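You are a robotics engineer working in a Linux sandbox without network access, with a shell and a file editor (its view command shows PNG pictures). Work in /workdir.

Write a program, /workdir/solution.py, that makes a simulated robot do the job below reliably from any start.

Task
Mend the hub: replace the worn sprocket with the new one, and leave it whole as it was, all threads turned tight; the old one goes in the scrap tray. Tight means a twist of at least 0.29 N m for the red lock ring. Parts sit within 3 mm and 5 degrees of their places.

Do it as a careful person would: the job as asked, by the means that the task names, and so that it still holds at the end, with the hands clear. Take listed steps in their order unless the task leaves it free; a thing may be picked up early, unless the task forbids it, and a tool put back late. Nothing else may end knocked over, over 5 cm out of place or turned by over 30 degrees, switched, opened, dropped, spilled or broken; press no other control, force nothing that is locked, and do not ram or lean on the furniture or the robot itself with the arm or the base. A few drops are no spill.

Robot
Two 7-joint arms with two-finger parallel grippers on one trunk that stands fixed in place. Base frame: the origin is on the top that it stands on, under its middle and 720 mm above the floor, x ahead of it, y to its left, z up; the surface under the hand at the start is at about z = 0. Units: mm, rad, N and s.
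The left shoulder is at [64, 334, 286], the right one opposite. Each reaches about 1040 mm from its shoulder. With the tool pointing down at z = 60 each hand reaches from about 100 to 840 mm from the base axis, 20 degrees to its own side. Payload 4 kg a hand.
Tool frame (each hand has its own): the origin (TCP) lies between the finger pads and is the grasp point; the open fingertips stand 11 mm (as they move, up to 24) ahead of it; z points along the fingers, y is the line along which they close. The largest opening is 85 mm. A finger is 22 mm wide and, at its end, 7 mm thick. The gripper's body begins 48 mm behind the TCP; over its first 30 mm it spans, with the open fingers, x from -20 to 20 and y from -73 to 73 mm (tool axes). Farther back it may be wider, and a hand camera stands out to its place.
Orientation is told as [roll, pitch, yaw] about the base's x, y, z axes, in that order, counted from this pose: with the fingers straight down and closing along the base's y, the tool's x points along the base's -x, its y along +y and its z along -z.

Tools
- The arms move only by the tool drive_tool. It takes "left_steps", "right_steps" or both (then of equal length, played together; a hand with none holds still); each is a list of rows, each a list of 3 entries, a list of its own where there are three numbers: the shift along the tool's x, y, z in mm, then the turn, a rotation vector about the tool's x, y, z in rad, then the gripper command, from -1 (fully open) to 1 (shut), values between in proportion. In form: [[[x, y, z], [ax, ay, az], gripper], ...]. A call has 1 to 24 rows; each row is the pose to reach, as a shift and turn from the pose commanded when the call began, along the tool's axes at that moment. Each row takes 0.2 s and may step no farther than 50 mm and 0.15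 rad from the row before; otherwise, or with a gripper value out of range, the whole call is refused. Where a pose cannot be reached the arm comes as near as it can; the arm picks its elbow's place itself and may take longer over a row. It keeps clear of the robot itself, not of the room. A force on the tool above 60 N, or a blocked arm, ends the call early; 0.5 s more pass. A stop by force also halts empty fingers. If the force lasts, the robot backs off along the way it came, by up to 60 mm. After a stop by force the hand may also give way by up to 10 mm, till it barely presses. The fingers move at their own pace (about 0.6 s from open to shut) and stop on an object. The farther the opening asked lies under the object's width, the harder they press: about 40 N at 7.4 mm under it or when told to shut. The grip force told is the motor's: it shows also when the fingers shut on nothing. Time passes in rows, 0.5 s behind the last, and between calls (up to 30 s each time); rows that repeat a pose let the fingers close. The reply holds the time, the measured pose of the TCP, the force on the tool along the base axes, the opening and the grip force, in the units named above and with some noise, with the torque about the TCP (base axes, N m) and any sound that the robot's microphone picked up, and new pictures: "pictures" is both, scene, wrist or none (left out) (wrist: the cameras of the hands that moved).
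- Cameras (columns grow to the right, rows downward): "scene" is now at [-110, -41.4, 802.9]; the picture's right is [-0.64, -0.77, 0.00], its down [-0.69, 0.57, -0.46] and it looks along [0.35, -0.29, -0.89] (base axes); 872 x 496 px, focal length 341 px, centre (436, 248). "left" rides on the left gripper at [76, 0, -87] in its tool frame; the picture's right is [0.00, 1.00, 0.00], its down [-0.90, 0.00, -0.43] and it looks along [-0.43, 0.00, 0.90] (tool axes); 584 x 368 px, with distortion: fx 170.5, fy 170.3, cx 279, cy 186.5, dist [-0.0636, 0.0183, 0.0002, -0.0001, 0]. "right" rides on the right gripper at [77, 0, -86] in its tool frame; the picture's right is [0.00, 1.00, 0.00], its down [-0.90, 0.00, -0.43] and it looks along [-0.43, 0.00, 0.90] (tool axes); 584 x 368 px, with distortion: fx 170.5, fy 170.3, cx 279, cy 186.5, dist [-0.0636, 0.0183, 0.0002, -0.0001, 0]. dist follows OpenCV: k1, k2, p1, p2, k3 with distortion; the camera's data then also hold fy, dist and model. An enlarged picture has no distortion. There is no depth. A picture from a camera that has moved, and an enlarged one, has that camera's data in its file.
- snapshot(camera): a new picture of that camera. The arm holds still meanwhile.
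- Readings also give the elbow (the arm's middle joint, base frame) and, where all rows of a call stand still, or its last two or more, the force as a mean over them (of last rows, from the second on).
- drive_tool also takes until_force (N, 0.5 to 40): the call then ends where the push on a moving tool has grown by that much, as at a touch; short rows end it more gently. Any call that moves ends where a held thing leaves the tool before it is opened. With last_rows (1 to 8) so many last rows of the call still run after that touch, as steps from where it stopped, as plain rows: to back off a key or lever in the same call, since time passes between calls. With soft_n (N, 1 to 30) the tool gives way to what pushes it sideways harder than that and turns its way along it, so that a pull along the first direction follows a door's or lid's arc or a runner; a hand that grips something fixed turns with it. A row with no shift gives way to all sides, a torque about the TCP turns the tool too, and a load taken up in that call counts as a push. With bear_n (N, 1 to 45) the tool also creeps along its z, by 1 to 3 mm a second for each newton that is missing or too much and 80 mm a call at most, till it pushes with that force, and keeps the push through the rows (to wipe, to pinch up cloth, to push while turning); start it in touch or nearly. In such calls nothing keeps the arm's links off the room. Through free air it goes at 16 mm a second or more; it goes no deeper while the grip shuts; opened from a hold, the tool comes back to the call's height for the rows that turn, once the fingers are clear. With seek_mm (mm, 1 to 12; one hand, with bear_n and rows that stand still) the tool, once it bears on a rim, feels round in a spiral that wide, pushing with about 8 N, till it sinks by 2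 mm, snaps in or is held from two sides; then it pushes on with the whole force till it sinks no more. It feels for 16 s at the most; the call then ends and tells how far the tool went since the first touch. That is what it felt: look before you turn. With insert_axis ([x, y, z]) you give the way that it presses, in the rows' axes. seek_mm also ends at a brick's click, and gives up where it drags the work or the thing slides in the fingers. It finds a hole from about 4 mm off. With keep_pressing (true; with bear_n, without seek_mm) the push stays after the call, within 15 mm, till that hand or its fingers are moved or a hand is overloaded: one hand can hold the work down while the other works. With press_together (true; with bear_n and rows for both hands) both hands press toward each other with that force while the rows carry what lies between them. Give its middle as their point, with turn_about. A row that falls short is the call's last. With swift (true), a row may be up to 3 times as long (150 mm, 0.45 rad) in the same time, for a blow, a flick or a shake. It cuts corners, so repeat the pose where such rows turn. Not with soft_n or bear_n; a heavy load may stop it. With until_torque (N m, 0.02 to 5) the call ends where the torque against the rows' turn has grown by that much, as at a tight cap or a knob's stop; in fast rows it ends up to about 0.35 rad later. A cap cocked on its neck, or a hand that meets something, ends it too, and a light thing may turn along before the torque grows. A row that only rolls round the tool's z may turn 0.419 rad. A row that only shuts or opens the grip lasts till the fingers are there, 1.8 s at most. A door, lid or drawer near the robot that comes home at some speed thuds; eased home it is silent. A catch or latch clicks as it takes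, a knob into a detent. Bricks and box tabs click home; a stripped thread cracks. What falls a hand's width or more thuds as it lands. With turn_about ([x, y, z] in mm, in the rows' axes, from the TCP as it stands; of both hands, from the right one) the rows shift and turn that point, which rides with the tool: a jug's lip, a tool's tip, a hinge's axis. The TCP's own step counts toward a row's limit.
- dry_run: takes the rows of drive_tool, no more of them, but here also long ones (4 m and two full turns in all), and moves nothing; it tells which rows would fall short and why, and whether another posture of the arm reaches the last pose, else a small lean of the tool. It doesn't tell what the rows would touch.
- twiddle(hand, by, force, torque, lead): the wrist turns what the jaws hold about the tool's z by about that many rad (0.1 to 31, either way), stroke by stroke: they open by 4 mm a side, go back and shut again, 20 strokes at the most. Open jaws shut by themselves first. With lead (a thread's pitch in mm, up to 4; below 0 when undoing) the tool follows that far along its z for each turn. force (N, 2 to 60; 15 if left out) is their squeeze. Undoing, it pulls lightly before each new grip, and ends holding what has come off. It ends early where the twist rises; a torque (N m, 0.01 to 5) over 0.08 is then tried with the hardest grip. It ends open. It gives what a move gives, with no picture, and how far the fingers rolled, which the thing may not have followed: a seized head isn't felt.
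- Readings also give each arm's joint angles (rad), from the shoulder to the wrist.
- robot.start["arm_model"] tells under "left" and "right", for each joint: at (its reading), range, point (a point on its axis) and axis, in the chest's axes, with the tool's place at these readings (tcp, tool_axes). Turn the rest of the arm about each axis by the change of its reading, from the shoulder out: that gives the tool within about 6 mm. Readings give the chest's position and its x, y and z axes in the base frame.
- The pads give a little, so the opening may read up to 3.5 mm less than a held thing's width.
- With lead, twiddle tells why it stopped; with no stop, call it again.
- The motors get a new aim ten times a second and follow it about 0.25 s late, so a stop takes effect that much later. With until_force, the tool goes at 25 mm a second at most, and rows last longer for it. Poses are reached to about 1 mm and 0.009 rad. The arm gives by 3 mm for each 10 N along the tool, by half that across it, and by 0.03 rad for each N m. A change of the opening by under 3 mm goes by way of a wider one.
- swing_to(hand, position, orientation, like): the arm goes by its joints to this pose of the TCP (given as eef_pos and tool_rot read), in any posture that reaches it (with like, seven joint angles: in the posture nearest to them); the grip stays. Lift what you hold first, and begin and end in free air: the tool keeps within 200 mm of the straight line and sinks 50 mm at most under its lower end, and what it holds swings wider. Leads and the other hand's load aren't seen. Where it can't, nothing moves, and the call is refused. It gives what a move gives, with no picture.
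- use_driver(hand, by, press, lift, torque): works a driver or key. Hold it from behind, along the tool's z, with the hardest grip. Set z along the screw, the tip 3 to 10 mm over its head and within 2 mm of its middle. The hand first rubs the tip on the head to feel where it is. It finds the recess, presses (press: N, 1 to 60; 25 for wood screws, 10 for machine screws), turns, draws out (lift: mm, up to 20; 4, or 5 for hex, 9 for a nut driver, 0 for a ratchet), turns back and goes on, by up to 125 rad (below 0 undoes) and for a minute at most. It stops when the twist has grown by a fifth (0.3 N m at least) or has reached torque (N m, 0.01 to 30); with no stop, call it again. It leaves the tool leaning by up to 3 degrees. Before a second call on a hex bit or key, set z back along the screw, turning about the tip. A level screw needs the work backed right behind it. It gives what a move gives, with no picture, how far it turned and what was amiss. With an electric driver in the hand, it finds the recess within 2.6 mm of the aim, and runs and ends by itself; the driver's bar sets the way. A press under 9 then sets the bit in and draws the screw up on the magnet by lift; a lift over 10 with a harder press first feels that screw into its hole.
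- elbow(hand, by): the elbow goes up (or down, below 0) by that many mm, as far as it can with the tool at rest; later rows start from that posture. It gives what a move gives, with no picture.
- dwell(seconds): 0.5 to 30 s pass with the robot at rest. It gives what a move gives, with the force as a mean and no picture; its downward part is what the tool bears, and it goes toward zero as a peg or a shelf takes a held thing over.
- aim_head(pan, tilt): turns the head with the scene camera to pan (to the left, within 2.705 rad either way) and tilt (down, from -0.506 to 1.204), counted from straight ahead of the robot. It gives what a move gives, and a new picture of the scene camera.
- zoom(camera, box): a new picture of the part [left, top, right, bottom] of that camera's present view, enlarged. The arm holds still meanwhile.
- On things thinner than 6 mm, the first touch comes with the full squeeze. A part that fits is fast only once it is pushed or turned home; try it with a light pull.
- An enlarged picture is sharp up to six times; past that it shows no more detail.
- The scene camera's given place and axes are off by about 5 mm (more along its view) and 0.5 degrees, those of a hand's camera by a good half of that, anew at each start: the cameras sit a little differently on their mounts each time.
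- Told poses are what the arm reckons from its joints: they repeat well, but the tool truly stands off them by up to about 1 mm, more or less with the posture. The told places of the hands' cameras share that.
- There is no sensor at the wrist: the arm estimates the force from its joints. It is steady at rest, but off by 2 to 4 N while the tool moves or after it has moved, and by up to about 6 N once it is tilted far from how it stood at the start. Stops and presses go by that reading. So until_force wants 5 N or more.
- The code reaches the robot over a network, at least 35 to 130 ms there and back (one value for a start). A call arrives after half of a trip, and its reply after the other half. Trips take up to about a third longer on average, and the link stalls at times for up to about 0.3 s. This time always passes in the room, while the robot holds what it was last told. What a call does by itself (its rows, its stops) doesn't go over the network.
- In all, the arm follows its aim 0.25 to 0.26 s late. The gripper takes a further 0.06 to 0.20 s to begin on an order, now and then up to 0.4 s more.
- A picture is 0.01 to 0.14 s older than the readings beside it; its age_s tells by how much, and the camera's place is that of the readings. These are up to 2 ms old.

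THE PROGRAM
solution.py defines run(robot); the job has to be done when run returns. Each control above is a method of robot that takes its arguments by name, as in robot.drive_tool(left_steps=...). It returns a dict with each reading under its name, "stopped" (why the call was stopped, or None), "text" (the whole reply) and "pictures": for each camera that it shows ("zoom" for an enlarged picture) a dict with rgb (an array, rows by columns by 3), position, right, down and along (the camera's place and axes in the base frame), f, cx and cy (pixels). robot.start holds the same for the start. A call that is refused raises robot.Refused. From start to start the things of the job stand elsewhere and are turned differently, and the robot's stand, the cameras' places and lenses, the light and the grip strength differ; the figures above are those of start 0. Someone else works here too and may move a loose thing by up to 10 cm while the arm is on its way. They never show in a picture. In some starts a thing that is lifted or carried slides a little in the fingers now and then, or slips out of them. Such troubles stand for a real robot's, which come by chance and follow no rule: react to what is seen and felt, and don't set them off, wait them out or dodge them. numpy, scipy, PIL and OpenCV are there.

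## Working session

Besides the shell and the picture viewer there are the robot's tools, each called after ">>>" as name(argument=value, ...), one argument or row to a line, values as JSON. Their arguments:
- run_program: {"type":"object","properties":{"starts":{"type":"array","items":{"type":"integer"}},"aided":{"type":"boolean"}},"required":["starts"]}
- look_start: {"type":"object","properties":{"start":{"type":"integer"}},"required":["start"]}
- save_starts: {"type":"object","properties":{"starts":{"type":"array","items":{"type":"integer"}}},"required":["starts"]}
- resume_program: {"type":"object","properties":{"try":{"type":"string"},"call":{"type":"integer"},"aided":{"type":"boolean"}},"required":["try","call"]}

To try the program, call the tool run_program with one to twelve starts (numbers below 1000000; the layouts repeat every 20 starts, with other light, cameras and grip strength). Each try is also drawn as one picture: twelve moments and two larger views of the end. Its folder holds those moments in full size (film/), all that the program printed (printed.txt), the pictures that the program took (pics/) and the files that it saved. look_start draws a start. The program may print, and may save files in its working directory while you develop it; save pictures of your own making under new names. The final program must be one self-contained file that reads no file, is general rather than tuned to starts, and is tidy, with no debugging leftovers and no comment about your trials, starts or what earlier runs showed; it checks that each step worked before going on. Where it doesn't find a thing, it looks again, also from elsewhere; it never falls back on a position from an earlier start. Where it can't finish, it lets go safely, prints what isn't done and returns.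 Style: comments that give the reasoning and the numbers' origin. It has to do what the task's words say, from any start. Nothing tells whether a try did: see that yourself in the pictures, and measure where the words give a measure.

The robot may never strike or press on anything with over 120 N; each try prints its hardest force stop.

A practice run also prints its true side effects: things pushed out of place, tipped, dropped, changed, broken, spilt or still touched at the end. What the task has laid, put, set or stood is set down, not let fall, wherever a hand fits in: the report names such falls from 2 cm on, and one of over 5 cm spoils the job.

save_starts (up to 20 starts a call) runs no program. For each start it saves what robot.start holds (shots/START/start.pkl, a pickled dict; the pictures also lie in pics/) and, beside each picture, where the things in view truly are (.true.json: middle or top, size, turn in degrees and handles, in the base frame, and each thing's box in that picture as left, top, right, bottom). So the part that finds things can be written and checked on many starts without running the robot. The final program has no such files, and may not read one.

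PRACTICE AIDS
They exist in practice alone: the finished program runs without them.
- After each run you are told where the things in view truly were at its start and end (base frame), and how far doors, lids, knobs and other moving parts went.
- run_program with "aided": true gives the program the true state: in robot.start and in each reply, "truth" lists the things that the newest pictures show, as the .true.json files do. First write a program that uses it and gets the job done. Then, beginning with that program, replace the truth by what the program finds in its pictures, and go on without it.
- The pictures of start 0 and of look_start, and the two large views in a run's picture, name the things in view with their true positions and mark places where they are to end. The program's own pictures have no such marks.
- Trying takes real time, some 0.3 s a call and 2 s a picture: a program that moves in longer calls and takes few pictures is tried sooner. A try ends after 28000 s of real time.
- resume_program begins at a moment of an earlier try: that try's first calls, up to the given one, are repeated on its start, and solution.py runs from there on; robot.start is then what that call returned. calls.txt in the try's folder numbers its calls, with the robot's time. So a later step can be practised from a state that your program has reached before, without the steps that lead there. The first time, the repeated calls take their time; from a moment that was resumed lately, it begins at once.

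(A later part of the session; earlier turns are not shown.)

```bash
cd /workdir; grep -v "^   #[0-9]* \(zoom\|snap\)" runs/012_start21/log.txt | sed -n 231,345p | cut -c1-230; grep -n "^twist\|TROUBLE" runs/012_start21/log.txt | tr '\n' ' '
```

```text
down [601.4 139.2  92.5] yaw -0.0 tilt [-0.2 -0.4] over goal -0.5
   #201 291.9 drive 2 l [600.6, 139.5, 99.8] [-0.005, -0.002, 0.525] F [-1.7, -0.7, 2.4] Tz 0.09 w 66.3 0.1   
   #202 293.1 drive 3 l [600.1, 139.4, 112.4] [-0.007, -0.002, 0.525] F [-0.3, -0.9, 0.7] Tz -0.12 w 66.3 0.1   
   #203 294.1 drive 2 l [599.8, 140.4, 157.6] [-0.005, -0.002, 0.526] F [-0.6, -1.0, -0.5] Tz -0.06 w 66.3 0.1   
measure left lock ring [601.4 138.6  92.1] yaw -0.2 tilt [-0.4 -0.5] share 0.62 ERR [ 1.5 -1.4 -0.9] yaw 0.0 true tilt 0
travel 49.2 [600.45 139.08 160.  ] 2 [ 0.34  0.74  0.    1.24  0.    1.16 -1.91]
   #205 306.9 swing 0 l [600.2, 139.6, 160.0] [0.003, 0.0, -1.578] F [-0.2, -0.8, 0.3] Tz -0.09 w 66.3 0.1 [ 0.36  0.74  0.04  1.25 -0.03  1.15 -1.88]  
   #206 307.7 drive 1 l [600.5, 138.7, 160.1] [-0.005, -0.002, -1.569] F [-0.3, -0.7, 1.1] Tz -0.1 w 66.3 0.1   
   #207 308.7 drive 2 l [600.4, 138.7, 160.0] [-0.005, -0.002, -1.569] F [0.1, -0.5, 1.0] Tz -0.16 w 66.3 0.1   
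   #208 309.5 drive 1 l [600.5, 139.2, 139.2] [0.005, 0.0, -1.578] F [-1.6, -0.5, 1.7] Tz -0.03 w 66.3 0.1   
measure left chain guard [600.7 139.1  71.2] yaw -0.4 tilt [-0.1 -0.1] share 0.71 ERR [ 0.7 -0.9 -0.3] yaw -0.4 true tilt 0
   #210 310.7 drive 2 l [600.8, 139.3, 115.2] [-0.003, -0.002, -1.569] F [-1.2, -1.2, 1.2] Tz -0.04 w 66.3 0.1   
   #211 312.3 drive 5 l [600.6, 139.0, 98.5] [-0.005, 0.007, -1.578] F [0.3, -0.8, 2.5] Tz -0.01 w 66.3 0.1   
   #212 313.1 drive 1 l [601.2, 138.9, 100.1] [0.005, 0.0, -1.569] F [0.0, -0.8, 0.9] Tz -0.02 w 66.3 0.1   
   #213 313.9 drive 1 l [600.3, 138.8, 98.7] [-0.003, -0.002, -1.578] F [-0.8, -1.0, 1.1] Tz 0.04 w 66.3 0.0   
   #214 314.7 drive 1 l [600.8, 139.5, 99.4] [0.003, -0.002, -1.573] F [-1.2, -1.7, 1.2] Tz -0.1 w 66.3 0.0   
   #215 315.9 drive 2 l [600.7, 139.4, 98.7] [0.002, -0.002, -1.573] F [-0.7, -1.5, 1.8] Tz -0.1 w 54.2 8.5   
width lock ring 54.2
   #216 320.4 drive 15 l [600.3, 139.4, 97.6] [0.0, -0.007, 0.311] F [-0.5, -1.2, 0.8] Tz -0.04 w 54.2 8.6 [-0.17  1.16 -1.23  1.3   1.08  1.38  1.82]  
   #217 321.6 drive 2 l [601.4, 139.5, 97.3] [0.0, -0.005, 0.312] F [0.2, -0.8, 0.9] Tz -0.07 w 65.9 0.1   
   #218 325.6 drive 11 l [600.6, 139.3, 98.1] [0.005, 0.002, -1.567] F [-1.8, -0.5, 0.8] Tz 0.05 w 65.9 0.0 [ 0.85  1.03  1.1   1.35 -0.92  1.3  -1.3 ]  
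   #219 326.4 drive 1 l [600.7, 139.4, 97.7] [-0.006, 0.0, -1.58] F [-0.8, -0.2, 0.5] Tz -0.03 w 65.9 0.1   
   #220 327.2 drive 1 l [600.5, 138.3, 98.3] [0.005, -0.007, -1.579] F [-1.0, 0.3, 0.4] Tz -0.04 w 65.9 0.1   
   #221 328.0 drive 1 l [600.8, 139.5, 97.5] [0.003, 0.002, -1.571] F [-1.0, -1.2, 0.7] Tz -0.04 w 65.9 0.1   
   #222 329.2 drive 2 l [600.8, 139.5, 98.0] [-0.005, 0.0, -1.571] F [-2.0, -0.8, 1.9] Tz -0.08 w 56.2 13.4   
width lock ring 56.2
   #223 333.4 drive 15 l [600.7, 139.6, 96.7] [0.005, 0.003, 0.302] F [-3.8, -1.9, 1.3] Tz -0.01 w 55.8 12.6 [-0.11  1.06 -1.02  1.28  0.9   1.27  1.92]  
   #224 334.6 drive 2 l [601.8, 139.6, 96.8] [0.005, 0.004, 0.31] F [-0.4, -0.4, 0.9] Tz -0.05 w 65.9 0.0   
   #225 338.6 drive 11 l [601.4, 139.0, 96.8] [0.002, 0.002, -1.565] F [-0.7, 0.3, 1.0] Tz -0.02 w 65.9 0.2 [ 0.85  1.05  1.12  1.34 -0.93  1.31 -1.3 ]  
   #226 339.4 drive 1 l [600.0, 139.3, 96.6] [0.0, 0.002, -1.578] F [-0.3, 0.2, 0.6] Tz -0.15 w 65.9 0.0   
   #227 340.2 drive 1 l [601.4, 139.7, 97.9] [0.0, 0.003, -1.578] F [-0.9, 0.5, 0.3] Tz -0.12 w 65.9 0.0   
   #228 341.0 drive 1 l [600.0, 139.1, 96.5] [0.0, 0.002, -1.578] F [-0.4, 0.3, 0.5] Tz -0.1 w 65.9 0.0   
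   #229 342.4 drive 2 l [600.6, 139.2, 96.9] [0.0, -0.004, -1.571] F [-1.0, 0.0, 1.4] Tz -0.05 w 55.8 11.4   
width lock ring 55.8
   #230 346.6 drive 15 l [600.7, 139.5, 95.0] [0.0, 0.004, 0.311] F [-1.2, -1.2, 1.4] Tz -0.07 w 55.8 10.6 [-0.07  1.   -0.88  1.29  0.77  1.2   1.98]  
   #231 347.8 drive 2 l [600.2, 138.9, 95.3] [0.0, 0.002, 0.309] F [-0.2, -1.9, 0.4] Tz 0.01 w 65.9 0.0   
   #232 352.0 drive 12 l [600.8, 138.2, 95.3] [-0.001, -0.002, -1.569] F [-0.5, -0.5, 2.2] Tz 0.04 w 65.9 0.1 [ 0.79  0.97  0.93  1.34 -0.79  1.22 -1.38]  
   #233 352.8 drive 1 l [600.6, 139.3, 96.0] [-0.004, -0.002, -1.573] F [0.1, -2.1, 1.6] Tz -0.19 w 65.9 0.1   
   #234 354.7 drive 2 l [600.6, 140.3, 95.9] [-0.002, -0.002, -1.579] F [-0.6, -1.2, 1.5] Tz -0.02 w 55.4 18.3   
width lock ring 55.4
   #235 359.9 drive 23 l [601.5, 139.6, 95.9] [-0.002, 0.002, -2.946] F [1.5, -2.4, 0.7] Tz 0.01 w 55.0 18.0 [ 0.66  0.88  0.63  1.33 -0.53  1.1  -0.16]  
   #236 365.1 drive 23 l [600.8, 139.3, 95.8] [-0.002, 0.005, 1.976] F [0.6, -3.4, 1.5] Tz -0.02 w 54.2 16.9 [ 0.48  0.82  0.28  1.33 -0.24  1.02  1.  ]  
   #237 370.3 drive 23 l [601.0, 139.6, 95.4] [-0.002, -0.002, 0.607] F [2.0, -1.8, 1.6] Tz 0.02 w 54.2 15.9 [ 0.3   0.82 -0.06  1.32  0.05  1.    2.16]  
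   #238 371.5 drive 2 l [600.5, 139.7, 95.3] [0.002, 0.005, 0.606] F [-0.6, -1.8, 1.2] Tz 0.01 w 66.7 0.0   
   #239 375.7 drive 11 l [600.8, 139.6, 95.3] [-0.003, 0.0, -1.571] F [-1.7, -1.3, 0.8] Tz -0.04 w 66.7 0.1 [ 0.9   1.15  1.31  1.34 -1.1   1.44 -1.22]  
   #240 376.5 drive 1 l [600.5, 139.8, 94.8] [0.003, 0.002, -1.574] F [-1.1, -2.0, 1.0] Tz -0.01 w 66.7 0.1   
   #241 377.3 drive 1 l [600.9, 138.5, 95.0] [-0.005, 0.0, -1.574] F [-0.7, -1.3, 0.2] Tz -0.04 w 66.7 0.0   
   #242 378.1 drive 1 l [600.7, 139.2, 95.7] [0.004, 0.002, -1.574] F [-0.4, -0.8, -0.4] Tz 0.01 w 66.7 0.0   
   #243 379.5 drive 2 l [600.7, 139.3, 95.8] [0.003, 0.002, -1.573] F [-1.0, -1.6, 0.6] Tz -0.01 w 55.0 20.0   
width lock ring 55.0
   #244 384.7 drive 23 l [600.9, 139.2, 95.4] [0.0, 0.004, -2.944] F [-0.6, 0.0, 0.8] Tz -0.05 w 55.0 19.1 [ 0.85  1.04  1.09  1.35 -0.92  1.29  0.08]  
   #245 389.9 drive 23 l [600.7, 139.4, 94.7] [-0.003, 0.002, 1.972] F [-0.6, -1.3, 1.2] Tz -0.02 w 55.0 18.7 [ 0.75  0.93  0.83  1.34 -0.7   1.16  1.31]  
   #246 395.1 drive 23 l [600.5, 139.2, 94.1] [-0.002, -0.002, 0.604] F [-1.1, -0.2, 1.5] Tz 0.05 w 54.2 18.1 [ 0.61  0.86  0.53  1.33 -0.45  1.06  2.52]  
   #247 396.3 drive 2 l [600.5, 139.3, 94.2] [-0.002, -0.002, 0.604] F [-0.3, -0.6, 1.7] Tz -0.05 w 65.9 0.0   
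   #248 400.7 drive 11 l [599.9, 138.9, 93.8] [0.007, -0.001, -1.569] F [-0.6, -1.0, 0.3] Tz -0.04 w 65.9 0.1 [ 0.91  1.16  1.33  1.36 -1.12  1.44 -1.2 ]  
   #249 401.5 drive 1 l [601.3, 139.3, 93.8] [-0.001, -0.004, -1.571] F [-0.4, -1.3, 0.5] Tz 0.0 w 65.9 0.1   
   #250 402.3 drive 1 l [600.5, 139.4, 95.3] [-0.004, 0.003, -1.58] F [-0.5, -1.2, 0.1] Tz 0.01 w 65.9 0.0   
   #251 403.1 drive 1 l [600.8, 138.8, 93.1] [-0.002, -0.003, -1.571] F [-0.9, -0.6, 1.0] Tz -0.06 w 65.9 0.1   
   #252 405.0 drive 2 l [600.6, 138.7, 93.0] [-0.002, -0.003, -1.571] F [0.1, -1.1, 0.7] Tz -0.12 w 55.4 18.1   
width lock ring 55.4
   #253 410.2 drive 23 l [600.0, 139.1, 92.2] [-0.003, -0.003, -2.937] F [-4.5, -1.3, 1.1] Tz 0.02 w 55.4 17.1 [ 0.86  1.06  1.13  1.34 -0.96  1.32  0.08]  
   #254 415.4 drive 23 l [600.7, 139.6, 91.7] [-0.002, -0.004, 1.978] F [-1.7, 1.4, 1.1] Tz -0.09 w 55.4 17.4 [ 0.77  0.96  0.87  1.34 -0.74  1.18  1.33]  
   #255 421.5 drive 23 l [601.0, 139.5, 91.6] [-0.002, -0.004, 0.791] F [-2.9, 1.0, 1.6] Tz -0.37 w 55.4 16.6 [ 0.65  0.88  0.61  1.34 -0.52  1.08  2.38] stopped in row 21 (left hand): the torque grew by the amount asked; the comm
   #256 422.7 drive 2 l [601.1, 139.3, 91.8] [-0.002, -0.004, 0.799] F [0.0, -1.6, 0.6] Tz -0.11 w 66.3 0.0   
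   #261 429.0 drive 2 l [601.0, 139.5, 91.7] [-0.002, -0.004, 0.799] F [0.7, -2.1, 0.7] Tz -0.09 w 55.4 29.4   
width lock ring 55.4
   #262 429.8 drive 1 l [601.0, 139.5, 91.6] [-0.002, -0.002, 0.796] F [-0.1, -1.3, 0.1] Tz 0.01 w 55.4 29.4   
   #266 433.9 drive 1 l [601.0, 139.5, 91.6] [-0.002, -0.002, 0.775] F [-2.7, -0.1, 0.8] Tz 0.27 w 55.0 29.1   
   #270 438.0 drive 1 l [601.0, 139.5, 91.6] [-0.002, -0.002, 0.756] F [0.6, -0.9, 0.6] Tz -0.11 w 55.0 29.4   
   #274 442.1 drive 1 l [601.0, 139.5, 91.6] [-0.002, -0.002, 0.737] F [-1.0, -0.1, 0.8] Tz 0.18 w 55.0 29.0   
   #278 446.2 drive 1 l [601.0, 139.5, 91.6] [0.0, -0.002, 0.719] F [-2.9, 0.3, 2.6] Tz 0.62 w 55.0 29.0   
   #282 450.3 drive 1 l [601.0, 139.5, 91.6] [0.0, -0.002, 0.7] F [-1.6, -0.9, 0.2] Tz 0.66 w 55.0 29.6   
   #286 454.4 drive 1 l [601.0, 139.5, 91.6] [-0.002, -0.002, 0.681] F [-0.6, -2.5, 0.9] Tz 0.19 w 55.0 28.9   
   #290 458.5 drive 1 l [601.0, 139.5, 91.6] [0.0, -0.002, 0.663] F [-1.4, -2.4, 2.8] Tz 0.88 w 55.0 29.4   
   #294 462.6 drive 1 l [601.0, 139.5, 91.6] [0.0, -0.001, 0.646] F [-2.3, -0.6, 0.4] Tz 0.54 w 55.0 29.8   
   #304 473.7 drive 2 l [601.1, 139.4, 91.6] [0.0, -0.002, 0.62] F [-1.4, -1.0, -0.4] Tz -0.07 w 65.9 0.1   
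twist 0.365
   #311 481.3 drive 2 l [601.0, 139.5, 91.6] [0.0, -0.002, 0.62] F [-1.0, -1.1, 0.0] Tz -0.05 w 65.9 0.0   
   #312 485.7 drive 11 l [601.2, 139.6, 91.8] [0.007, 0.003, -1.572] F [-0.6, -0.8, 0.5] Tz -0.03 w 65.9 0.1 [ 0.91  1.17  1.35  1.35 -1.13  1.45 -1.2 ]  
   #313 486.5 drive 1 l [600.8, 139.1, 93.9] [-0.003, 0.002, -1.576] F [-0.8, -1.0, 0.2] Tz -0.14 w 65.9 0.0   
   #314 487.9 drive 2 l [600.8, 138.9, 94.1] [-0.002, 0.002, -1.574] F [-0.9, -1.5, 1.8] Tz -0.02 w 55.8 24.1   
width lock ring 55.8
   #315 488.9 drive 23 l [600.8, 139.0, 94.0] [-0.002, 0.002, -1.606] F [0.0, -0.7, 0.6] Tz -0.5 w 56.2 24.6 [ 0.9   1.16  1.33  1.34 -1.12  1.45 -1.17] stopped in row 2 (left hand): the torque grew by the amount asked; the comman
   #316 490.3 drive 2 l [600.8, 139.0, 93.9] [0.0, 0.001, -1.595] F [-0.8, 0.2, 1.2] Tz -0.08 w 65.9 0.0   
   #321 496.6 drive 2 l [600.8, 139.0, 94.0] [0.0, 0.0, -1.594] F [0.4, -1.6, 0.4] Tz -0.08 w 56.2 29.7   
width lock ring 56.2
   #322 497.4 drive 1 l [600.8, 139.0, 93.9] [-0.002, 0.0, -1.597] F [0.1, -0.9, 0.0] Tz 0.21 w 56.2 29.4   
   #326 501.5 drive 1 l [600.8, 139.1, 93.6] [-0.002, 0.0, -1.616] F [-0.5, -2.4, 1.0] Tz 0.47 w 56.2 30.0   
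   #330 505.8 drive 1 l [600.5, 139.3, 93.5] [-0.004, 0.002, -1.639] F [1.3, -1.7, 0.2] Tz 0.2 w 56.2 29.0   
   #334 509.9 drive 1 l [600.5, 139.4, 93.8] [-0.002, 0.002, -1.657] F [-0.9, -0.9, 0.7] Tz 0.17 w 56.2 29.8   
   #338 514.7 drive 1 l [600.5, 139.4, 93.6] [-0.003, 0.002, -1.683] F [1.0, -1.4, -0.1] Tz 0.03 w 56.2 29.4   
   #342 518.8 drive 1 l [600.6, 139.6, 94.3] [-0.004, 0.0, -1.697] F [-0.4, -1.5, 0.0] Tz 0.31 w 56.2 29.8   
   #346 522.9 drive 1 l [600.6, 139.8, 94.8] [-0.003, 0.002, -1.717] F [-0.3, -1.5, 0.8] Tz 0.27 w 56.2 29.3   
   #350 527.0 drive 1 l [600.8, 139.5, 95.0] [-0.004, 0.004, -1.74] F [-2.6, 0.4, -0.7] Tz 0.32 w 55.8 29.6   
   #354 531.8 drive 1 l [600.7, 139.3, 94.6] [-0.004, 0.002, -1.768] F [1.3, -0.5, 0.5] Tz -0.09 w 55.8 29.5   
   #358 535.9 drive 1 l [600.7, 139.3, 94.2] [-0.003, 0.002, -1.784] F [0.0, -2.0, 0.6] Tz 0.14 w 55.8 28.4   
   #362 540.0 drive 1 l [600.7, 139.2, 93.9] [-0.004, 0.0, -1.806] F [-1.5, -1.4, 2.1] Tz 0.21 w 55.4 28.0   
   #366 544.9 drive 1 l [600.6, 139.2, 93.7] [-0.005, 0.0, -1.831] F [-1.2, -1.0, 1.2] Tz 0.13 w 55.4 28.0   
   #370 549.0 drive 1 l [600.8, 139.4, 94.2] [-0.003, 0.0, -1.844] F [-0.8, -0.3, 0.4] Tz -0.01 w 55.0 27.0   
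   #374 553.8 drive 1 l [600.8, 139.4, 94.6] [-0.006, 0.0, -1.873] F [-1.2, -1.0, 1.6] Tz 0.08 w 55.0 26.7   
   #384 564.9 drive 2 l [600.8, 139.3, 94.2] [-0.004, 0.0, -1.871] F [-0.5, -1.5, 1.0] Tz 0.01 w 65.5 0.1   
twist -0.2783333333333334
   #391 572.5 drive 2 l [600.8, 139.3, 94.1] [-0.004, 0.0, -1.871] F [-0.1, -1.7, 0.6] Tz -0.03 w 65.5 0.1   
   #392 573.4 drive 1 l [600.6, 139.4, 94.3] [0.0, 0.002, -1.573] F [-0.6, -1.1, 2.0] Tz -0.18 w 65.5 0.1   
   #393 574.2 drive 1 l [600.6, 139.4, 94.3] [-0.002, 0.002, -1.576] F [-0.6, -0.8, 1.7] Tz -0.12 w 65.5 0.1   
   #394 575.0 drive 1 l [600.6, 138.3, 93.4] [-0.002, 0.002, -1.576] F [-0.6, -0.8, 1.8] Tz -0.07 w 65.5 0.1   
   #395 575.8 drive 1 l [600.7, 139.4, 94.5] [0.002, -0.009, -1.576] F [-0.6, -1.7, 1.3] Tz -0.09 w 65.5 0.1   
   #396 577.2 drive 2 l [600.6, 139.3, 94.6] [0.002, -0.009, -1.576] F [-1.6, -2.2, 2.7] Tz 0.08 w 55.8 21.4   
width lock ring 55.8
   #397 579.8 drive 23 l [601.0, 140.4, 94.5] [0.002, -0.007, -1.941] F [-0.5, -1.5, 0.4] Tz -0.07 w 54.2 18.3 [ 0.9   1.15  1.32  1.35 -1.11  1.44 -0.83] stopped in row 8 (left hand): the torque grew by the amount asked; the comm
   #398 581.0 drive 2 l [601.1, 140.9, 94.5] [0.002, -0.007, -1.939] F [-0.8, -0.2, 0.5] Tz -0.04 w 65.5 0.1   
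   #403 587.1 drive 2 l [601.1, 140.9, 94.5] [0.002, -0.007, -1.936] F [0.5, -2.6, 1.3] Tz 0.29 w 54.2 29.5   
width lock ring 54.2
   #404 587.9 drive 1 l [601.1, 140.8, 94.5] [0.002, -0.007, -1.939] F [0.6, -2.4, 1.4] Tz 0.65 w 54.2 29.7   
   #408 592.0 drive 1 l [601.2, 140.9, 94.2] [0.002, -0.007, -1.956] F [-0.2, -1.0, 1.4] Tz 0.47 w 54.2 29.6   
351:twist 0.365 376:twist -0.2783333333333334 403:twist -0.011666666666666659 430:twist -0.1566666666666667 457:twist -0.35666666666666663 484:twist -0.4816666666666666 511:twist -0.5233333333333333 512:TROUBLE the lock ring does not go tight 553:twist 0.08666666666666667 578:twist 0.24166666666666667 592:twist 0.3433333333333333 608:twist 0.36500000000000005 635:twist -0.10500000000000001 662:twist -0.07666666666666666 676:twist 0.30666666666666664 689:twist 0.3516666666666667 714:twist -0.07666666666666666 741:twist 0.14666666666666667 753:twist 0.13666666666666666 780:twist -0.018333333333333333 781:TROUBLE the lock ring does not go tight 811:twist 0.4083333333333333 828:twist 0.53 
```

```bash
cd /workdir; grep -v "^   #[0-9]* \(zoom\|snap\)" runs/012_start32/log.txt | awk 'NR<14 || (NR>75 && NR<112)' | cut -c1-250; echo ------; grep -v "^   #[0-9]* \(zoom\|snap\)" runs/012_start25/log.txt | grep -v "drive [0-9] " | cut -c1-220
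```

```text
   #1 4.6 drive 20 l [242.3, 145.3, 479.8] [-0.002, -0.002, 0.0] F [1.7, -0.5, -1.5] Tz -0.08 w 85.2 0.0 [ 0.79 -0.1   0.    1.4   0.    1.84  2.35]  
STEP find the parts
measure scene chain guard [ 220.1 -155.8   71. ] yaw 30.2 tilt [0. 0.] share 0.48 ERR [10.1 -5.8 -0.5] yaw 0.2 true tilt 0
measure scene new sprocket [170.6  77.2  23. ] yaw 16.2 tilt [0. 0.] share 0.81 ERR [ 8.6 -3.8  0. ] yaw 0.2 true tilt 0
measure scene scrap tray [ 250.9 -386.5   25. ] yaw 0.2 tilt [0. 0.] share 0.35 
travel 49.2 [ 220.08 -155.79  201.  ] 2 [ 1.25  0.57  0.    1.43  0.    1.14 -2.3 ]
   #8 21.1 swing 0 l [219.8, -155.8, 201.3] [-0.002, 0.0, -2.089] F [0.8, 0.7, 0.0] Tz 0.03 w 85.2 0.1 [ 1.26  0.56  0.01  1.43 -0.01  1.14 -2.3 ]  
   #9 21.9 drive 1 l [219.9, -155.7, 201.3] [-0.002, 0.0, -2.089] F [0.4, 0.6, 0.2] Tz 0.03 w 85.2 0.0   
measure left chain guard [ 208.6 -150.3   72.2] yaw 29.8 tilt [-0.   0.2] share 0.70 ERR [-1.4 -0.3  0.7] yaw -0.2 true tilt 0
   #12 24.4 drive 5 l [220.9, -155.5, 201.2] [0.002, 0.005, 2.185] F [0.2, -0.5, 0.3] Tz -0.05 w 85.2 0.1   
   #14 27.1 drive 5 l [220.4, -155.7, 200.5] [-0.006, -0.002, 0.185] F [1.0, 0.9, -0.5] Tz 0.07 w 85.2 0.0   
calibrate left [np.float64(0.7), np.float64(0.72), np.float64(0.77)] [ 0.61 -0.52  0.57  0.26 -0.    0.  ] [ 209.4 -149.3   71. ] yaw 29.8 tilt [0. 0.] ERR [-0.6  0.7 -0.5] yaw -0.2 true tilt 0
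STEP bring the lock ring to the bench
travel -4.563558260869061 [ 209.4  -149.33  260.  ] 2 [ 0.96  0.64 -0.5   1.53  0.33  1.06  2.65]
TROUBLE the left hand has no clear way
   #70 128.0 drive 2 l [209.8, -149.2, 160.3] [0.0, 0.002, -2.412] F [0.2, 1.2, -2.5] Tz -0.05 w 79.6 0.1   
   #71 129.4 drive 3 l [209.5, -150.3, 180.3] [0.0, 0.002, -2.412] F [1.2, 0.4, -3.1] Tz -0.06 w 79.6 0.0   
measure left lock ring [ 209.2 -149.9   91.9] yaw -0.0 tilt [0.3 0.1] share 0.57 ERR [-0.9  0.1 -1.1] yaw 0.0 true tilt 0
travel 0.9895053281282713 [ 209.4  -149.33  160.  ] 2 [ 0.96  0.64 -0.5   1.53  0.33  1.06  2.65]
   #73 136.1 swing 0 l [207.3, -93.7, 121.8] [0.091, -0.206, 1.44] F [0.6, -0.4, -0.6] Tz -0.12 w 79.6 0.1 [ 1.39  0.69  0.25  1.54 -0.15  1.16  0.59]  
   #74 142.8 swing 0 l [209.1, -149.3, 159.6] [0.004, 0.003, -1.049] F [0.6, 1.4, -0.9] Tz -0.11 w 79.6 0.1 [ 0.96  0.66 -0.52  1.52  0.36  1.07  2.63]  
   #75 143.6 drive 1 l [210.1, -148.9, 160.5] [-0.002, -0.004, -1.058] F [0.5, 0.4, -1.7] Tz -0.13 w 79.6 0.0   
   #76 145.0 drive 2 l [210.0, -149.0, 160.4] [-0.002, -0.005, -1.058] F [0.8, 0.4, -1.4] Tz -0.12 w 66.4 0.0   
   #77 145.8 drive 1 l [208.8, -149.7, 139.3] [-0.002, -0.001, -1.049] F [0.1, 1.0, 0.1] Tz 0.04 w 66.4 0.1   
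measure left chain guard [ 209.7 -149.3   71.1] yaw 29.8 tilt [-0.  0.] share 0.69 ERR [-0.3  0.7 -0.4] yaw -0.2 true tilt 0
   #79 147.1 drive 2 l [210.0, -148.8, 115.5] [0.0, 0.002, -1.049] F [1.1, 1.7, 0.8] Tz 0.03 w 66.4 0.1   
   #80 147.9 drive 1 l [209.9, -149.7, 114.5] [0.0, 0.003, -1.049] F [1.0, 1.3, 0.2] Tz 0.04 w 66.4 0.1   
   #81 148.9 drive 1 l [209.8, -149.9, 114.7] [0.0, 0.004, -1.056] F [1.3, 1.1, 0.0] Tz 0.03 w 66.4 0.1   
   #82 150.5 drive 4 l [208.9, -148.9, 99.1] [0.002, -0.009, -1.049] F [0.7, 0.2, 0.8] Tz 0.03 w 66.4 0.0   
   #83 151.5 drive 1 l [210.2, -149.2, 99.0] [0.0, 0.003, -1.049] F [-0.2, 1.1, -0.2] Tz 0.03 w 66.4 0.0   
   #84 152.3 drive 1 l [210.3, -149.2, 98.8] [0.0, 0.004, -1.058] F [-0.3, 0.7, 0.0] Tz 0.09 w 66.4 0.0   
   #85 153.1 drive 1 l [209.2, -149.9, 98.4] [-0.006, -0.004, -1.049] F [1.0, 0.6, -0.2] Tz 0.07 w 66.4 0.0   
   #86 154.8 drive 2 l [209.8, -149.5, 99.1] [-0.003, -0.004, -1.047] F [2.8, 0.4, 1.2] Tz -0.05 w 55.6 38.3   
width lock ring 55.6
   #87 159.7 drive 11 l [209.5, -150.3, 101.2] [0.007, -0.005, -2.931] F [-1.2, 0.0, 1.4] Tz 0.0 w 55.6 35.8 [ 1.84  0.87  1.02  1.63 -0.82  1.11 -0.81]  
   #88 161.1 drive 4 l [209.7, -149.1, 105.8] [0.005, -0.003, -2.93] F [0.8, 0.5, -2.4] Tz -0.07 w 55.6 35.1   
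TROUBLE the lock ring cannot be brought to the bench in this grip
   #89 162.8 drive 24 l [208.0, -150.5, 96.7] [0.005, -0.005, -2.932] F [-0.2, 0.2, 1.8] Tz -0.07 w 55.6 35.5 [ 1.84  0.87  1.    1.63 -0.82  1.1  -0.81] stopped in row 5 (left hand): the force on the tool changed by as much as was asked; the c 
   #90 164.2 drive 2 l [209.0, -149.4, 96.7] [0.005, -0.005, -2.932] F [0.7, -0.1, 0.7] Tz -0.04 w 79.6 0.1   
   #91 167.4 drive 7 l [208.6, -149.5, 160.4] [0.005, -0.005, -2.932] F [0.4, 1.3, -1.4] Tz -0.1 w 79.6 0.1   
measure left lock ring [ 208.9 -149.7   92. ] yaw -0.1 tilt [0.4 0.3] share 0.56 ERR [-1.1  0.2 -1. ] yaw 0.0 true tilt 0
travel -1.516899225982104 [ 209.4  -149.33  260.  ] 2 [ 0.71  0.79 -1.    1.53  0.7   1.21  2.88]
TROUBLE the left hand has no clear way
   #93 168.6 drive 2 l [208.8, -149.4, 160.2] [0.005, -0.005, -2.932] F [0.6, 1.0, -0.7] Tz -0.1 w 79.6 0.1   
   #94 170.0 drive 3 l [209.2, -149.5, 180.9] [0.005, -0.005, -2.932] F [0.0, 1.0, -2.2] Tz -0.19 w 79.6 0.1   
measure left lock ring [ 209.  -149.6   91.9] yaw -0.1 tilt [0.4 0.3] share 0.56 ERR [-1.1  0.4 -1.1] yaw 0.0 true tilt 0
travel -0.04935009157019299 [ 209.4  -149.33  260.  ] 2 [ 0.71  0.79 -1.    1.53  0.7   1.21  2.88]
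TROUBLE the left hand has no clear way
   #96 171.2 drive 2 l [209.2, -149.7, 180.6] [0.005, -0.005, -2.932] F [0.2, 1.4, -1.7] Tz -0.16 w 79.6 0.0   
------
   #1 4.6 drive 20 l [271.3, 481.2, 480.5] [0.002, -0.002, 0.0] F [0.1, 1.5, -0.7] Tz -0.09 w 85.3 0.1 [-0.21 -0.12  0.34  1.41  0.04  1.84 -2.58]  
STEP find the parts
measure scene chain guard [301.5 356.8  71. ] yaw 45.3 tilt [0. 0.] share 0.28 ERR [11.5  9.8 -0.5] yaw 0.3 true tilt 0
measure scene chain guard [356.9 529.4  71. ] yaw 24.5 tilt [0. 0.] share 0.00 ERR [ 66.9 182.4  -0.5] yaw -20.5 true tilt 0
measure scene chain guard [248.2 372.9  71. ] yaw 41.0 tilt [0. 0.] share 0.12 ERR [-41.8  25.9  -0.5] yaw -4.0 true tilt 0
   #6 aim_head None
measure scene chain guard [301.2 356.8  71. ] yaw 45.2 tilt [0. 0.] share 0.28 ERR [11.2  9.8 -0.5] yaw 0.2 true tilt 0
measure scene chain guard [355.9 529.6  71. ] yaw 24.4 tilt [0. 0.] share 0.00 ERR [ 65.9 182.6  -0.5] yaw -20.6 true tilt 0
measure scene chain guard [246.8 371.5  71. ] yaw 45.1 tilt [0. 0.] share 0.13 ERR [-43.2  24.5  -0.5] yaw 0.1 true tilt 0
   #11 aim_head None
measure scene chain guard [298.3 358.4  71. ] yaw 45.1 tilt [0. 0.] share 0.32 ERR [ 8.3 11.4 -0.5] yaw 0.1 true tilt 0
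measure scene chain guard [351.  532.7  71. ] yaw 24.1 tilt [0. 0.] share 0.00 ERR [ 61.  185.7  -0.5] yaw -20.9 true tilt 0
measure scene chain guard [313.3 304.6  71. ] yaw 44.8 tilt [0. 0.] share 0.14 ERR [ 23.3 -42.4  -0.5] yaw -0.2 true tilt 0
   #16 aim_head None
measure scene chain guard [303.2 353.   71. ] yaw 44.9 tilt [0. 0.] share 0.31 ERR [13.2  6.  -0.5] yaw -0.1 true tilt 0
measure scene chain guard [356.9 523.4  71. ] yaw 24.4 tilt [0. 0.] share 0.00 ERR [ 66.9 176.4  -0.5] yaw -20.6 true tilt 0
measure scene chain guard [316.7 299.7  71. ] yaw 43.7 tilt [0. 0.] share 0.14 ERR [ 26.7 -47.3  -0.5] yaw -1.3 true tilt 0
   #21 aim_head None
measure scene chain guard [294.  358.8  71. ] yaw 45.1 tilt [0. 0.] share 0.31 ERR [ 4.  11.8 -0.5] yaw 0.1 true tilt 0
measure scene chain guard [345.9 533.   71. ] yaw 24.4 tilt [0. 0.] share 0.00 ERR [ 55.9 186.   -0.5] yaw -20.6 true tilt 0
measure scene chain guard [305.2 308.   71. ] yaw 100.1 tilt [0. 0.] share 0.16 ERR [ 15.2 -39.   -0.5] yaw -4.9 true tilt 0
   #26 aim_head None
measure scene chain guard [301.4 348.1  71. ] yaw 45.3 tilt [0. 0.] share 0.32 ERR [11.4  1.1 -0.5] yaw 0.3 true tilt 0
measure scene chain guard [354.4 515.7  71. ] yaw 24.3 tilt [0. 0.] share 0.00 ERR [ 64.4 168.7  -0.5] yaw -20.7 true tilt 0
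measure scene chain guard [247.5 362.3  71. ] yaw 43.8 tilt [0. 0.] share 0.15 ERR [-42.5  15.3  -0.5] yaw -1.2 true tilt 0
TROUBLE the chain guard is nowhere to be seen
measure scene chain guard [301.7 348.2  71. ] yaw 45.2 tilt [0. 0.] share 0.39 ERR [11.7  1.2 -0.5] yaw 0.2 true tilt 0
measure scene new sprocket [384.9 549.8  23. ] yaw 24.1 tilt [0. 0.] share 0.76 ERR [10.9  2.8  0. ] yaw 0.1 true tilt 0
measure scene scrap tray [155.4 158.4  25. ] yaw 45.2 tilt [0. 0.] share 0.52 
travel 49.2 [301.7  348.18 201.  ] 2 [-0.08 -0.01  0.    2.25  0.    0.9  -1.76]
   #37 22.6 swing 0 l [301.6, 348.4, 201.3] [-0.005, 0.0, -1.307] F [0.6, -0.1, 0.9] Tz -0.19 w 85.3 0.1 [ 0.03 -0.01  0.12  2.25  0.    0.9  -1.75]  
measure left chain guard [290.7 346.7  71.8] yaw 44.9 tilt [-0.1  0.1] share 0.71 ERR [ 0.7 -0.3  0.3] yaw -0.1 true tilt 0
calibrate left [np.float64(0.71), np.float64(0.65), np.float64(0.74)] [-0.14 -0.81  0.63  0.12 -0.16 -0.  ] [289.7 347.4  71. ] yaw 44.8 tilt [0. 0.] ERR [-0.3  0.4 -0.5] yaw -0.2 true tilt 0
STEP bring the lock ring to the bench
travel 49.2 [289.66 347.39 160.  ] 2 [-0.08  0.06  0.    2.37  0.    0.72  2.43]
   #45 30.8 swing 0 l [289.8, 347.6, 159.7] [0.003, -0.002, 0.779] F [0.7, 1.1, 1.1] Tz -0.12 w 85.3 0.1 [ 0.06  0.05  0.14  2.37 -0.01  0.72  2.45]  
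measure left chain guard [289.3 347.4  71.1] yaw 44.9 tilt [-0.1  0. ] share 0.63 ERR [-0.6  0.4 -0.4] yaw -0.1 true tilt 0
width lock ring 56.1
   #56 44.0 drive 11 l [289.9, 346.0, 95.9] [0.003, -0.005, -1.096] F [0.6, -4.1, 5.8] Tz -0.19 w 56.1 42.4 [ 0.94  0.61  1.48  2.51 -0.92  0.8  -0.79]  
   #58 49.5 drive 12 l [289.9, 347.2, 95.4] [-0.003, -0.003, 0.777] F [-0.5, -0.9, -0.4] Tz -0.09 w 65.9 0.1 [-1.    0.62 -1.29  2.46  0.97  0.74  1.32]  
width lock ring 54.4
   #62 56.6 drive 11 l [290.1, 346.5, 96.5] [-0.002, -0.002, -1.101] F [1.7, -3.1, 4.7] Tz -0.02 w 54.4 41.2 [ 0.35  0.26  0.52  2.49 -0.32  0.44 -1.59]  
   #64 62.1 drive 12 l [289.8, 347.4, 96.3] [-0.002, -0.005, 0.778] F [0.6, 0.0, -0.1] Tz -0.34 w 66.4 0.1 [-1.01  0.66 -1.34  2.46  1.    0.8   1.27]  
width lock ring 55.6
   #69 69.9 drive 11 l [290.2, 346.0, 96.9] [0.0, -0.01, -1.094] F [1.7, -8.8, 1.4] Tz 0.0 w 55.6 42.5 [ 0.22  0.25  0.36  2.49 -0.24  0.42 -1.7 ]  
   #71 75.4 drive 12 l [289.4, 347.8, 96.5] [-0.007, 0.005, 0.773] F [0.2, -1.1, -0.5] Tz -0.06 w 66.8 0.0 [-1.04  0.7  -1.38  2.45  1.01  0.83  1.27]  
width lock ring 55.6
   #76 83.1 drive 11 l [290.0, 346.5, 98.6] [0.002, -0.005, -1.098] F [1.9, -4.5, 0.1] Tz -0.21 w 55.6 42.5 [ 0.37  0.26  0.54  2.49 -0.31  0.44 -1.6 ]  
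   #78 88.5 drive 11 l [288.9, 347.6, 98.3] [-0.005, 0.0, 0.777] F [-1.3, 0.4, -0.8] Tz -0.11 w 66.4 0.1 [-1.05  0.88 -1.56  2.45  1.09  1.04  1.09]  
width lock ring 55.2
   #83 96.0 drive 11 l [289.8, 346.7, 98.9] [0.0, 0.0, -1.101] F [2.6, -4.8, -1.3] Tz -0.27 w 54.4 39.6 [ 0.14  0.24  0.26  2.48 -0.14  0.43 -1.8 ]  
   #85 101.5 drive 12 l [289.7, 347.3, 99.2] [-0.007, 0.0, 0.778] F [1.3, -1.8, 0.6] Tz -0.11 w 66.4 0.1 [-1.04  0.67 -1.37  2.45  0.99  0.81  1.28]  
width lock ring 56.1
   #89 108.8 drive 11 l [290.5, 346.2, 101.0] [0.004, -0.002, -1.092] F [1.1, -3.8, 0.6] Tz -0.18 w 56.1 42.3 [ 0.33  0.24  0.48  2.48 -0.26  0.45 -1.67]  
way bench [568.  599.2  16. ] yaw 0.0 tilt [0. 0.] 1.6418609854253634
load lock ring [289.5 349.  113.8] yaw -0.1 tilt [ 0.  -0.1] share 0.51 slid [-0.01  1.92 -0.15  0.18 -0.06 -0.  ] ERR [ 0.5  1.  -1.2] yaw 0.0 true tilt 0
   #94 116.7 drive 23 l [567.4, 598.6, 64.0] [0.0, 0.001, -1.101] F [-1.3, 1.0, 1.4] Tz -0.16 w 56.1 43.1 [-0.26  0.89  0.43  1.35 -0.4   0.99 -1.27]  
load lock ring [566.9 599.9  55.9] yaw -0.1 tilt [ 0.2 -0.2] share 0.51 slid [-0.32 -0.16  0.05  0.13  0.07  0.  ] ERR [-0.1  1.  -0.1] yaw 0.0 true tilt 0
   #99 122.5 drive 14 l [568.3, 597.8, 23.6] [0.005, -0.005, -1.101] F [1.9, -0.9, 4.2] Tz -0.1 w 56.1 42.2 [-0.27  0.95  0.41  1.38 -0.43  0.9  -1.25]  
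down [567.9 599.1  15.5] yaw -0.1 tilt [-0.2  0. ] over goal -0.5
measure left lock ring [568.1 599.2  15. ] yaw 0.0 tilt [0.2 0.2] share 0.66 ERR [ 0.   0.2 -1. ] yaw 0.0 true tilt 0
STEP bring the chain guard to the bench
take chain guard right [269.  327.1  84.9] yaw 44.9 tilt [20.3 20.2] -1.0 -1
travel 49.2 [266.98 480.99 479.8 ] 2 [-0.21 -0.12  0.34  1.41  0.04  1.84 -2.58]
   #105 132.9 swing 0 l [266.8, 480.8, 479.9] [0.003, 0.0, -0.003] F [0.3, -1.4, -1.5] Tz -0.06 w 65.9 0.0 [-0.18 -0.13  0.37  1.42  0.05  1.84 -2.58]  
travel 40.39721876960064 [243.36 301.51 460.  ] 2 [ 1.43  0.67  0.    1.46 -2.62 -0.65  2.66]
   #107 137.6 swing 0 r [204.8, 281.5, 731.1] [1.386, -0.03, 0.098] F [-0.3, -0.1, 0.1] Tz -0.21 w 85.3 0.0 [ 0.99  0.12 -0.08  1.18 -0.94  0.74  2.52]  
   #108 141.4 swing 0 r [387.4, 333.7, 817.3] [1.787, 0.742, -0.498] F [-3.3, -0.7, 1.4] Tz -0.54 w 85.3 0.1 [ 1.23  0.34 -0.01  0.95 -1.89 -0.33  2.78]  
   #109 145.4 swing 0 r [243.4, 301.6, 459.9] [0.281, 0.448, -1.766] F [-0.4, 1.1, 0.1] Tz -0.11 w 85.3 0.1 [ 1.4   0.56 -0.07  0.73 -2.79 -1.43  3.03]  
measure right chain guard [289.  347.2  70.7] yaw 45.2 tilt [0.2 0.4] share 0.79 ERR [-1.   0.2 -0.8] yaw 0.2 true tilt 0
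calibrate right [np.float64(0.78), np.float64(0.72), np.float64(0.78)] [0.86 2.95 0.29 0.35 0.09 0.15] [289.7 345.5  71. ] yaw 45.2 tilt [0. 0.] ERR [-0.3 -1.5 -0.5] yaw 0.2 true tilt 0
travel -12.155172818055899 [269.39 325.13 160.  ] 3 [ 0.9   0.96 -1.    1.37 -1.78 -1.09  1.75]
TROUBLE the right hand has no clear way
measure right chain guard [289.5 345.4  71.1] yaw 45.1 tilt [0. 0.] share 0.75 ERR [-0.5 -1.6 -0.4] yaw 0.1 true tilt 0
take chain guard right [269.2 325.1  84.9] yaw 45.1 tilt [20.2 20.3] -1.0 -1
travel 31.07598656522323 [269.25 325.08 260.  ] 2 [ 0.9   0.96 -1.    1.37 -1.78 -1.09  1.75]
   #121 167.3 swing 0 r [269.2, 324.6, 259.9] [-0.007, 0.525, -2.361] F [-1.4, -2.0, -2.4] Tz -0.07 w 85.3 0.1 [ 0.94  0.84 -0.99  1.21 -1.97 -1.19  1.94]  
measure right chain guard [289.9 345.   71.1] yaw 45.2 tilt [ 0.1 -0. ] share 0.76 ERR [-0.1 -2.  -0.4] yaw 0.2 true tilt 0
measure right chain guard [289.7 345.3  71.3] yaw 45.2 tilt [0.1 0.1] share 0.70 ERR [-0.4 -1.7 -0.2] yaw 0.2 true tilt 0
width chain guard 72.0
way bench [ 148.  -160.8    9. ] yaw -120.0 tilt [0. 0.] 3.051501689772348
load chain guard [289.3 343.6 105.5] yaw 44.9 tilt [ 0.3 -0. ] share 0.76 slid [-1.   -0.4  -0.09  0.12 -0.05 -0.21] ERR [-0.8 -1.4 -0. ] yaw -0.1 true tilt 0
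   #135 183.4 drive 24 r [204.4, 137.6, 65.2] [0.007, 0.531, 2.683] F [-2.6, 0.8, -3.7] Tz -0.07 w 72.0 42.5 [ 1.2   0.99 -0.66  1.49 -2.15 -1.38  0.47]  
   #136 188.8 drive 24 r [170.2, -70.8, 64.0] [-0.005, 0.524, 1.415] F [0.3, 0.5, -1.4] Tz -0.28 w 72.0 41.9 [ 0.88  0.81 -0.58  1.89 -2.69 -1.14 -0.31]  
load chain guard [ 148.4 -163.4   49.5] yaw -120.2 tilt [ 0.3 -0.3] share 0.83 slid [ 1.82  1.51  0.22 -0.02  0.14 -0.01] ERR [ 0.3 -0.4  0. ] yaw -0.2 true tilt 0
   #142 196.6 drive 14 r [162.1, -136.5, 25.1] [-0.002, 0.53, 1.052] F [0.7, -1.5, 2.1] Tz -0.31 w 72.0 42.8 [ 0.73  0.83 -0.48  2.09 -2.76 -0.88 -0.45] stopped in row 14 (right hand): the force on the tool changed by as
down [ 148.3 -161.5    9.2] yaw -120.0 tilt [-0.1 -0. ] over goal 0.2
measure right chain guard [ 148.2 -161.6    9.5] yaw -119.7 tilt [ 0.1 -0.1] share 0.79 ERR [ 0.2 -0.6  0. ] yaw 0.3 true tilt 0
STEP bring the worn sprocket to the tray
take worn sprocket right [270.3 328.1  76.9] yaw 44.8 tilt [20.3 20.2] -1.0 1
travel -54.83982996844787 [270.26 328.1  160.  ] 2 [ 0.91  0.96 -1.    1.36  1.36  1.1  -1.39]
TROUBLE the right hand has no clear way
measure right worn sprocket [289.7 347.4  62. ] yaw 44.8 tilt [0. 0.] share 0.00 ERR [-0.3  1.4  0. ] yaw -0.2 true tilt 0
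measure right worn sprocket [159.7 459.9   4. ] yaw 5.0 tilt [0. 0.] share 0.00 ERR [-130.3  113.9  -58. ] yaw 20.0 true tilt 0
measure right worn sprocket [159.7 217.4  62. ] yaw 0.0 tilt [0. 0.] share 0.00 ERR [-130.3 -128.6    0. ] yaw 15.0 true tilt 0
measure right worn sprocket [159.7 409.9   4. ] yaw 5.0 tilt [0. 0.] share 0.00 ERR [-130.3   63.9  -58. ] yaw 20.0 true tilt 0
measure right worn sprocket [159.7 219.9  62. ] yaw 0.0 tilt [0. 0.] share 0.00 ERR [-130.3 -126.1    0. ] yaw 15.0 true tilt 0
measure right worn sprocket [167.2 249.9   4. ] yaw 35.0 tilt [0. 0.] share 0.00 ERR [-122.8  -96.1  -58. ] yaw -10.0 true tilt 0
measure right worn sprocket [159.7 222.4  62. ] yaw 0.0 tilt [0. 0.] share 0.00 ERR [-130.3 -123.6    0. ] yaw 15.0 true tilt 0
travel 11.698905675418654 [ 224.11 -128.77  480.64] 2 [ 0.85 -0.1  -0.03  1.4  -0.    1.84  2.26]
   #158 211.0 swing 0 r [457.8, 167.6, 466.7] [-1.075, 0.203, 2.389] F [-2.2, 0.0, -0.9] Tz -0.23 w 83.2 0.0 [ 0.63  0.2  -0.48  1.68 -2.02 -0.44  0.61]  
   #159 215.1 swing 0 r [226.6, 234.1, 594.2] [0.655, 1.119, -0.806] F [-0.2, 0.9, 4.0] Tz -0.12 w 83.2 0.1 [ 0.6   0.05 -0.41  1.54 -1.    0.7   1.43]  
   #160 219.1 swing 0 r [224.2, -129.0, 480.7] [0.004, 0.0, -0.004] F [-2.1, 1.3, -0.3] Tz -0.19 w 83.2 0.0 [ 0.74 -0.1  -0.12  1.4  -0.02  1.84  2.28]  
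measure scene worn sprocket [397.1 564.5   4. ] yaw 24.2 tilt [0. 0.] share 0.00 ERR [107.1 218.5 -58. ] yaw -20.8 true tilt 0
measure scene worn sprocket [360.7 520.   62. ] yaw 23.5 tilt [0. 0.] share 0.00 ERR [ 70.7 174.    0. ] yaw -21.5 true tilt 0
measure scene worn sprocket [ 159.8 -165.6    4. ] yaw 0.3 tilt [0. 0.] share 0.28 ERR [-130.2 -511.6  -58. ] yaw 15.3 true tilt 0
measure scene worn sprocket [ 142.3 -156.2   62. ] yaw 1.0 tilt [0. 0.] share 0.37 ERR [-147.7 -502.2    0. ] yaw 16.0 true tilt 0
TROUBLE no hand can bring the worn sprocket to the tray
measure scene worn sprocket [396.9 564.5   4. ] yaw 24.3 tilt [0. 0.] share 0.00 ERR [106.9 218.5 -58. ] yaw -20.7 true tilt 0
measure scene worn sprocket [360.6 520.1  62. ] yaw 23.5 tilt [0. 0.] share 0.00 ERR [ 70.6 174.1   0. ] yaw -21.5 true tilt 0
measure scene worn sprocket [ 159.8 -165.6    4. ] yaw 0.2 tilt [0. 0.] share 0.28 ERR [-130.2 -511.6  -58. ] yaw 15.2 true tilt 0
measure scene worn sprocket [ 142.3 -156.3   62. ] yaw 1.0 tilt [0. 0.] share 0.37 ERR [-147.7 -502.3    0. ] yaw 16.0 true tilt 0
TROUBLE no hand can bring the worn sprocket to the tray
measure scene worn sprocket [396.9 564.5   4. ] yaw 24.3 tilt [0. 0.] share 0.00 ERR [106.9 218.5 -58. ] yaw -20.7 true tilt 0
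measure scene worn sprocket [360.5 520.1  62. ] yaw 23.7 tilt [0. 0.] share 0.00 ERR [ 70.5 174.1   0. ] yaw -21.3 true tilt 0
measure scene worn sprocket [ 159.8 -165.6    4. ] yaw 0.2 tilt [0. 0.] share 0.28 ERR [-130.2 -511.6  -58. ] yaw 15.2 true tilt 0
measure scene worn sprocket [ 142.3 -156.3   62. ] yaw 1.1 tilt [0. 0.] share 0.36 ERR [-147.7 -502.3    0. ] yaw 16.1 true tilt 0
TROUBLE no hand can bring the worn sprocket to the tray
measure scene worn sprocket [397.  564.5   4. ] yaw 24.2 tilt [0. 0.] share 0.00 ERR [107.  218.5 -58. ] yaw -20.8 true tilt 0
measure scene worn sprocket [360.6 520.1  62. ] yaw 23.5 tilt [0. 0.] share 0.00 ERR [ 70.6 174.1   0. ] yaw -21.5 true tilt 0
measure scene worn sprocket [ 159.7 -165.6    4. ] yaw 0.2 tilt [0. 0.] share 0.27 ERR [-130.3 -511.6  -58. ] yaw 15.2 true tilt 0
measure scene worn sprocket [ 142.3 -156.3   62. ] yaw 1.0 tilt [0. 0.] share 0.35 ERR [-147.7 -502.3    0. ] yaw 16.0 true tilt 0
TROUBLE no hand can bring the worn sprocket to the tray
measure scene worn sprocket [396.9 564.5   4. ] yaw 24.3 tilt [0. 0.] share 0.00 ERR [106.9 218.5 -58. ] yaw -20.7 true tilt 0
measure scene worn sprocket [360.7 520.   62. ] yaw 23.5 tilt [0. 0.] share 0.00 ERR [ 70.7 174.    0. ] yaw -21.5 true tilt 0
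measure scene worn sprocket [ 159.8 -165.6    4. ] yaw 0.3 tilt [0. 0.] share 0.28 ERR [-130.2 -511.6  -58. ] yaw 15.3 true tilt 0
measure scene worn sprocket [ 142.4 -156.3   62. ] yaw 1.0 tilt [0. 0.] share 0.37 ERR [-147.6 -502.3    0. ] yaw 16.0 true tilt 0
TROUBLE no hand can bring the worn sprocket to the tray
measure scene worn sprocket [397.  564.5   4. ] yaw 24.2 tilt [0. 0.] share 0.00 ERR [107.  218.5 -58. ] yaw -20.8 true tilt 0
measure scene worn sprocket [360.5 520.1  62. ] yaw 23.7 tilt [0. 0.] share 0.00 ERR [ 70.5 174.1   0. ] yaw -21.3 true tilt 0
measure scene worn sprocket [ 159.8 -165.6    4. ] yaw 0.2 tilt [0. 0.] share 0.27 ERR [-130.2 -511.6  -58. ] yaw 15.2 true tilt 0
measure scene worn sprocket [ 142.3 -156.3   62. ] yaw 1.0 tilt [0. 0.] share 0.37 ERR [-147.7 -502.3    0. ] yaw 16.0 true tilt 0
TROUBLE no hand can bring the worn sprocket to the tray
```

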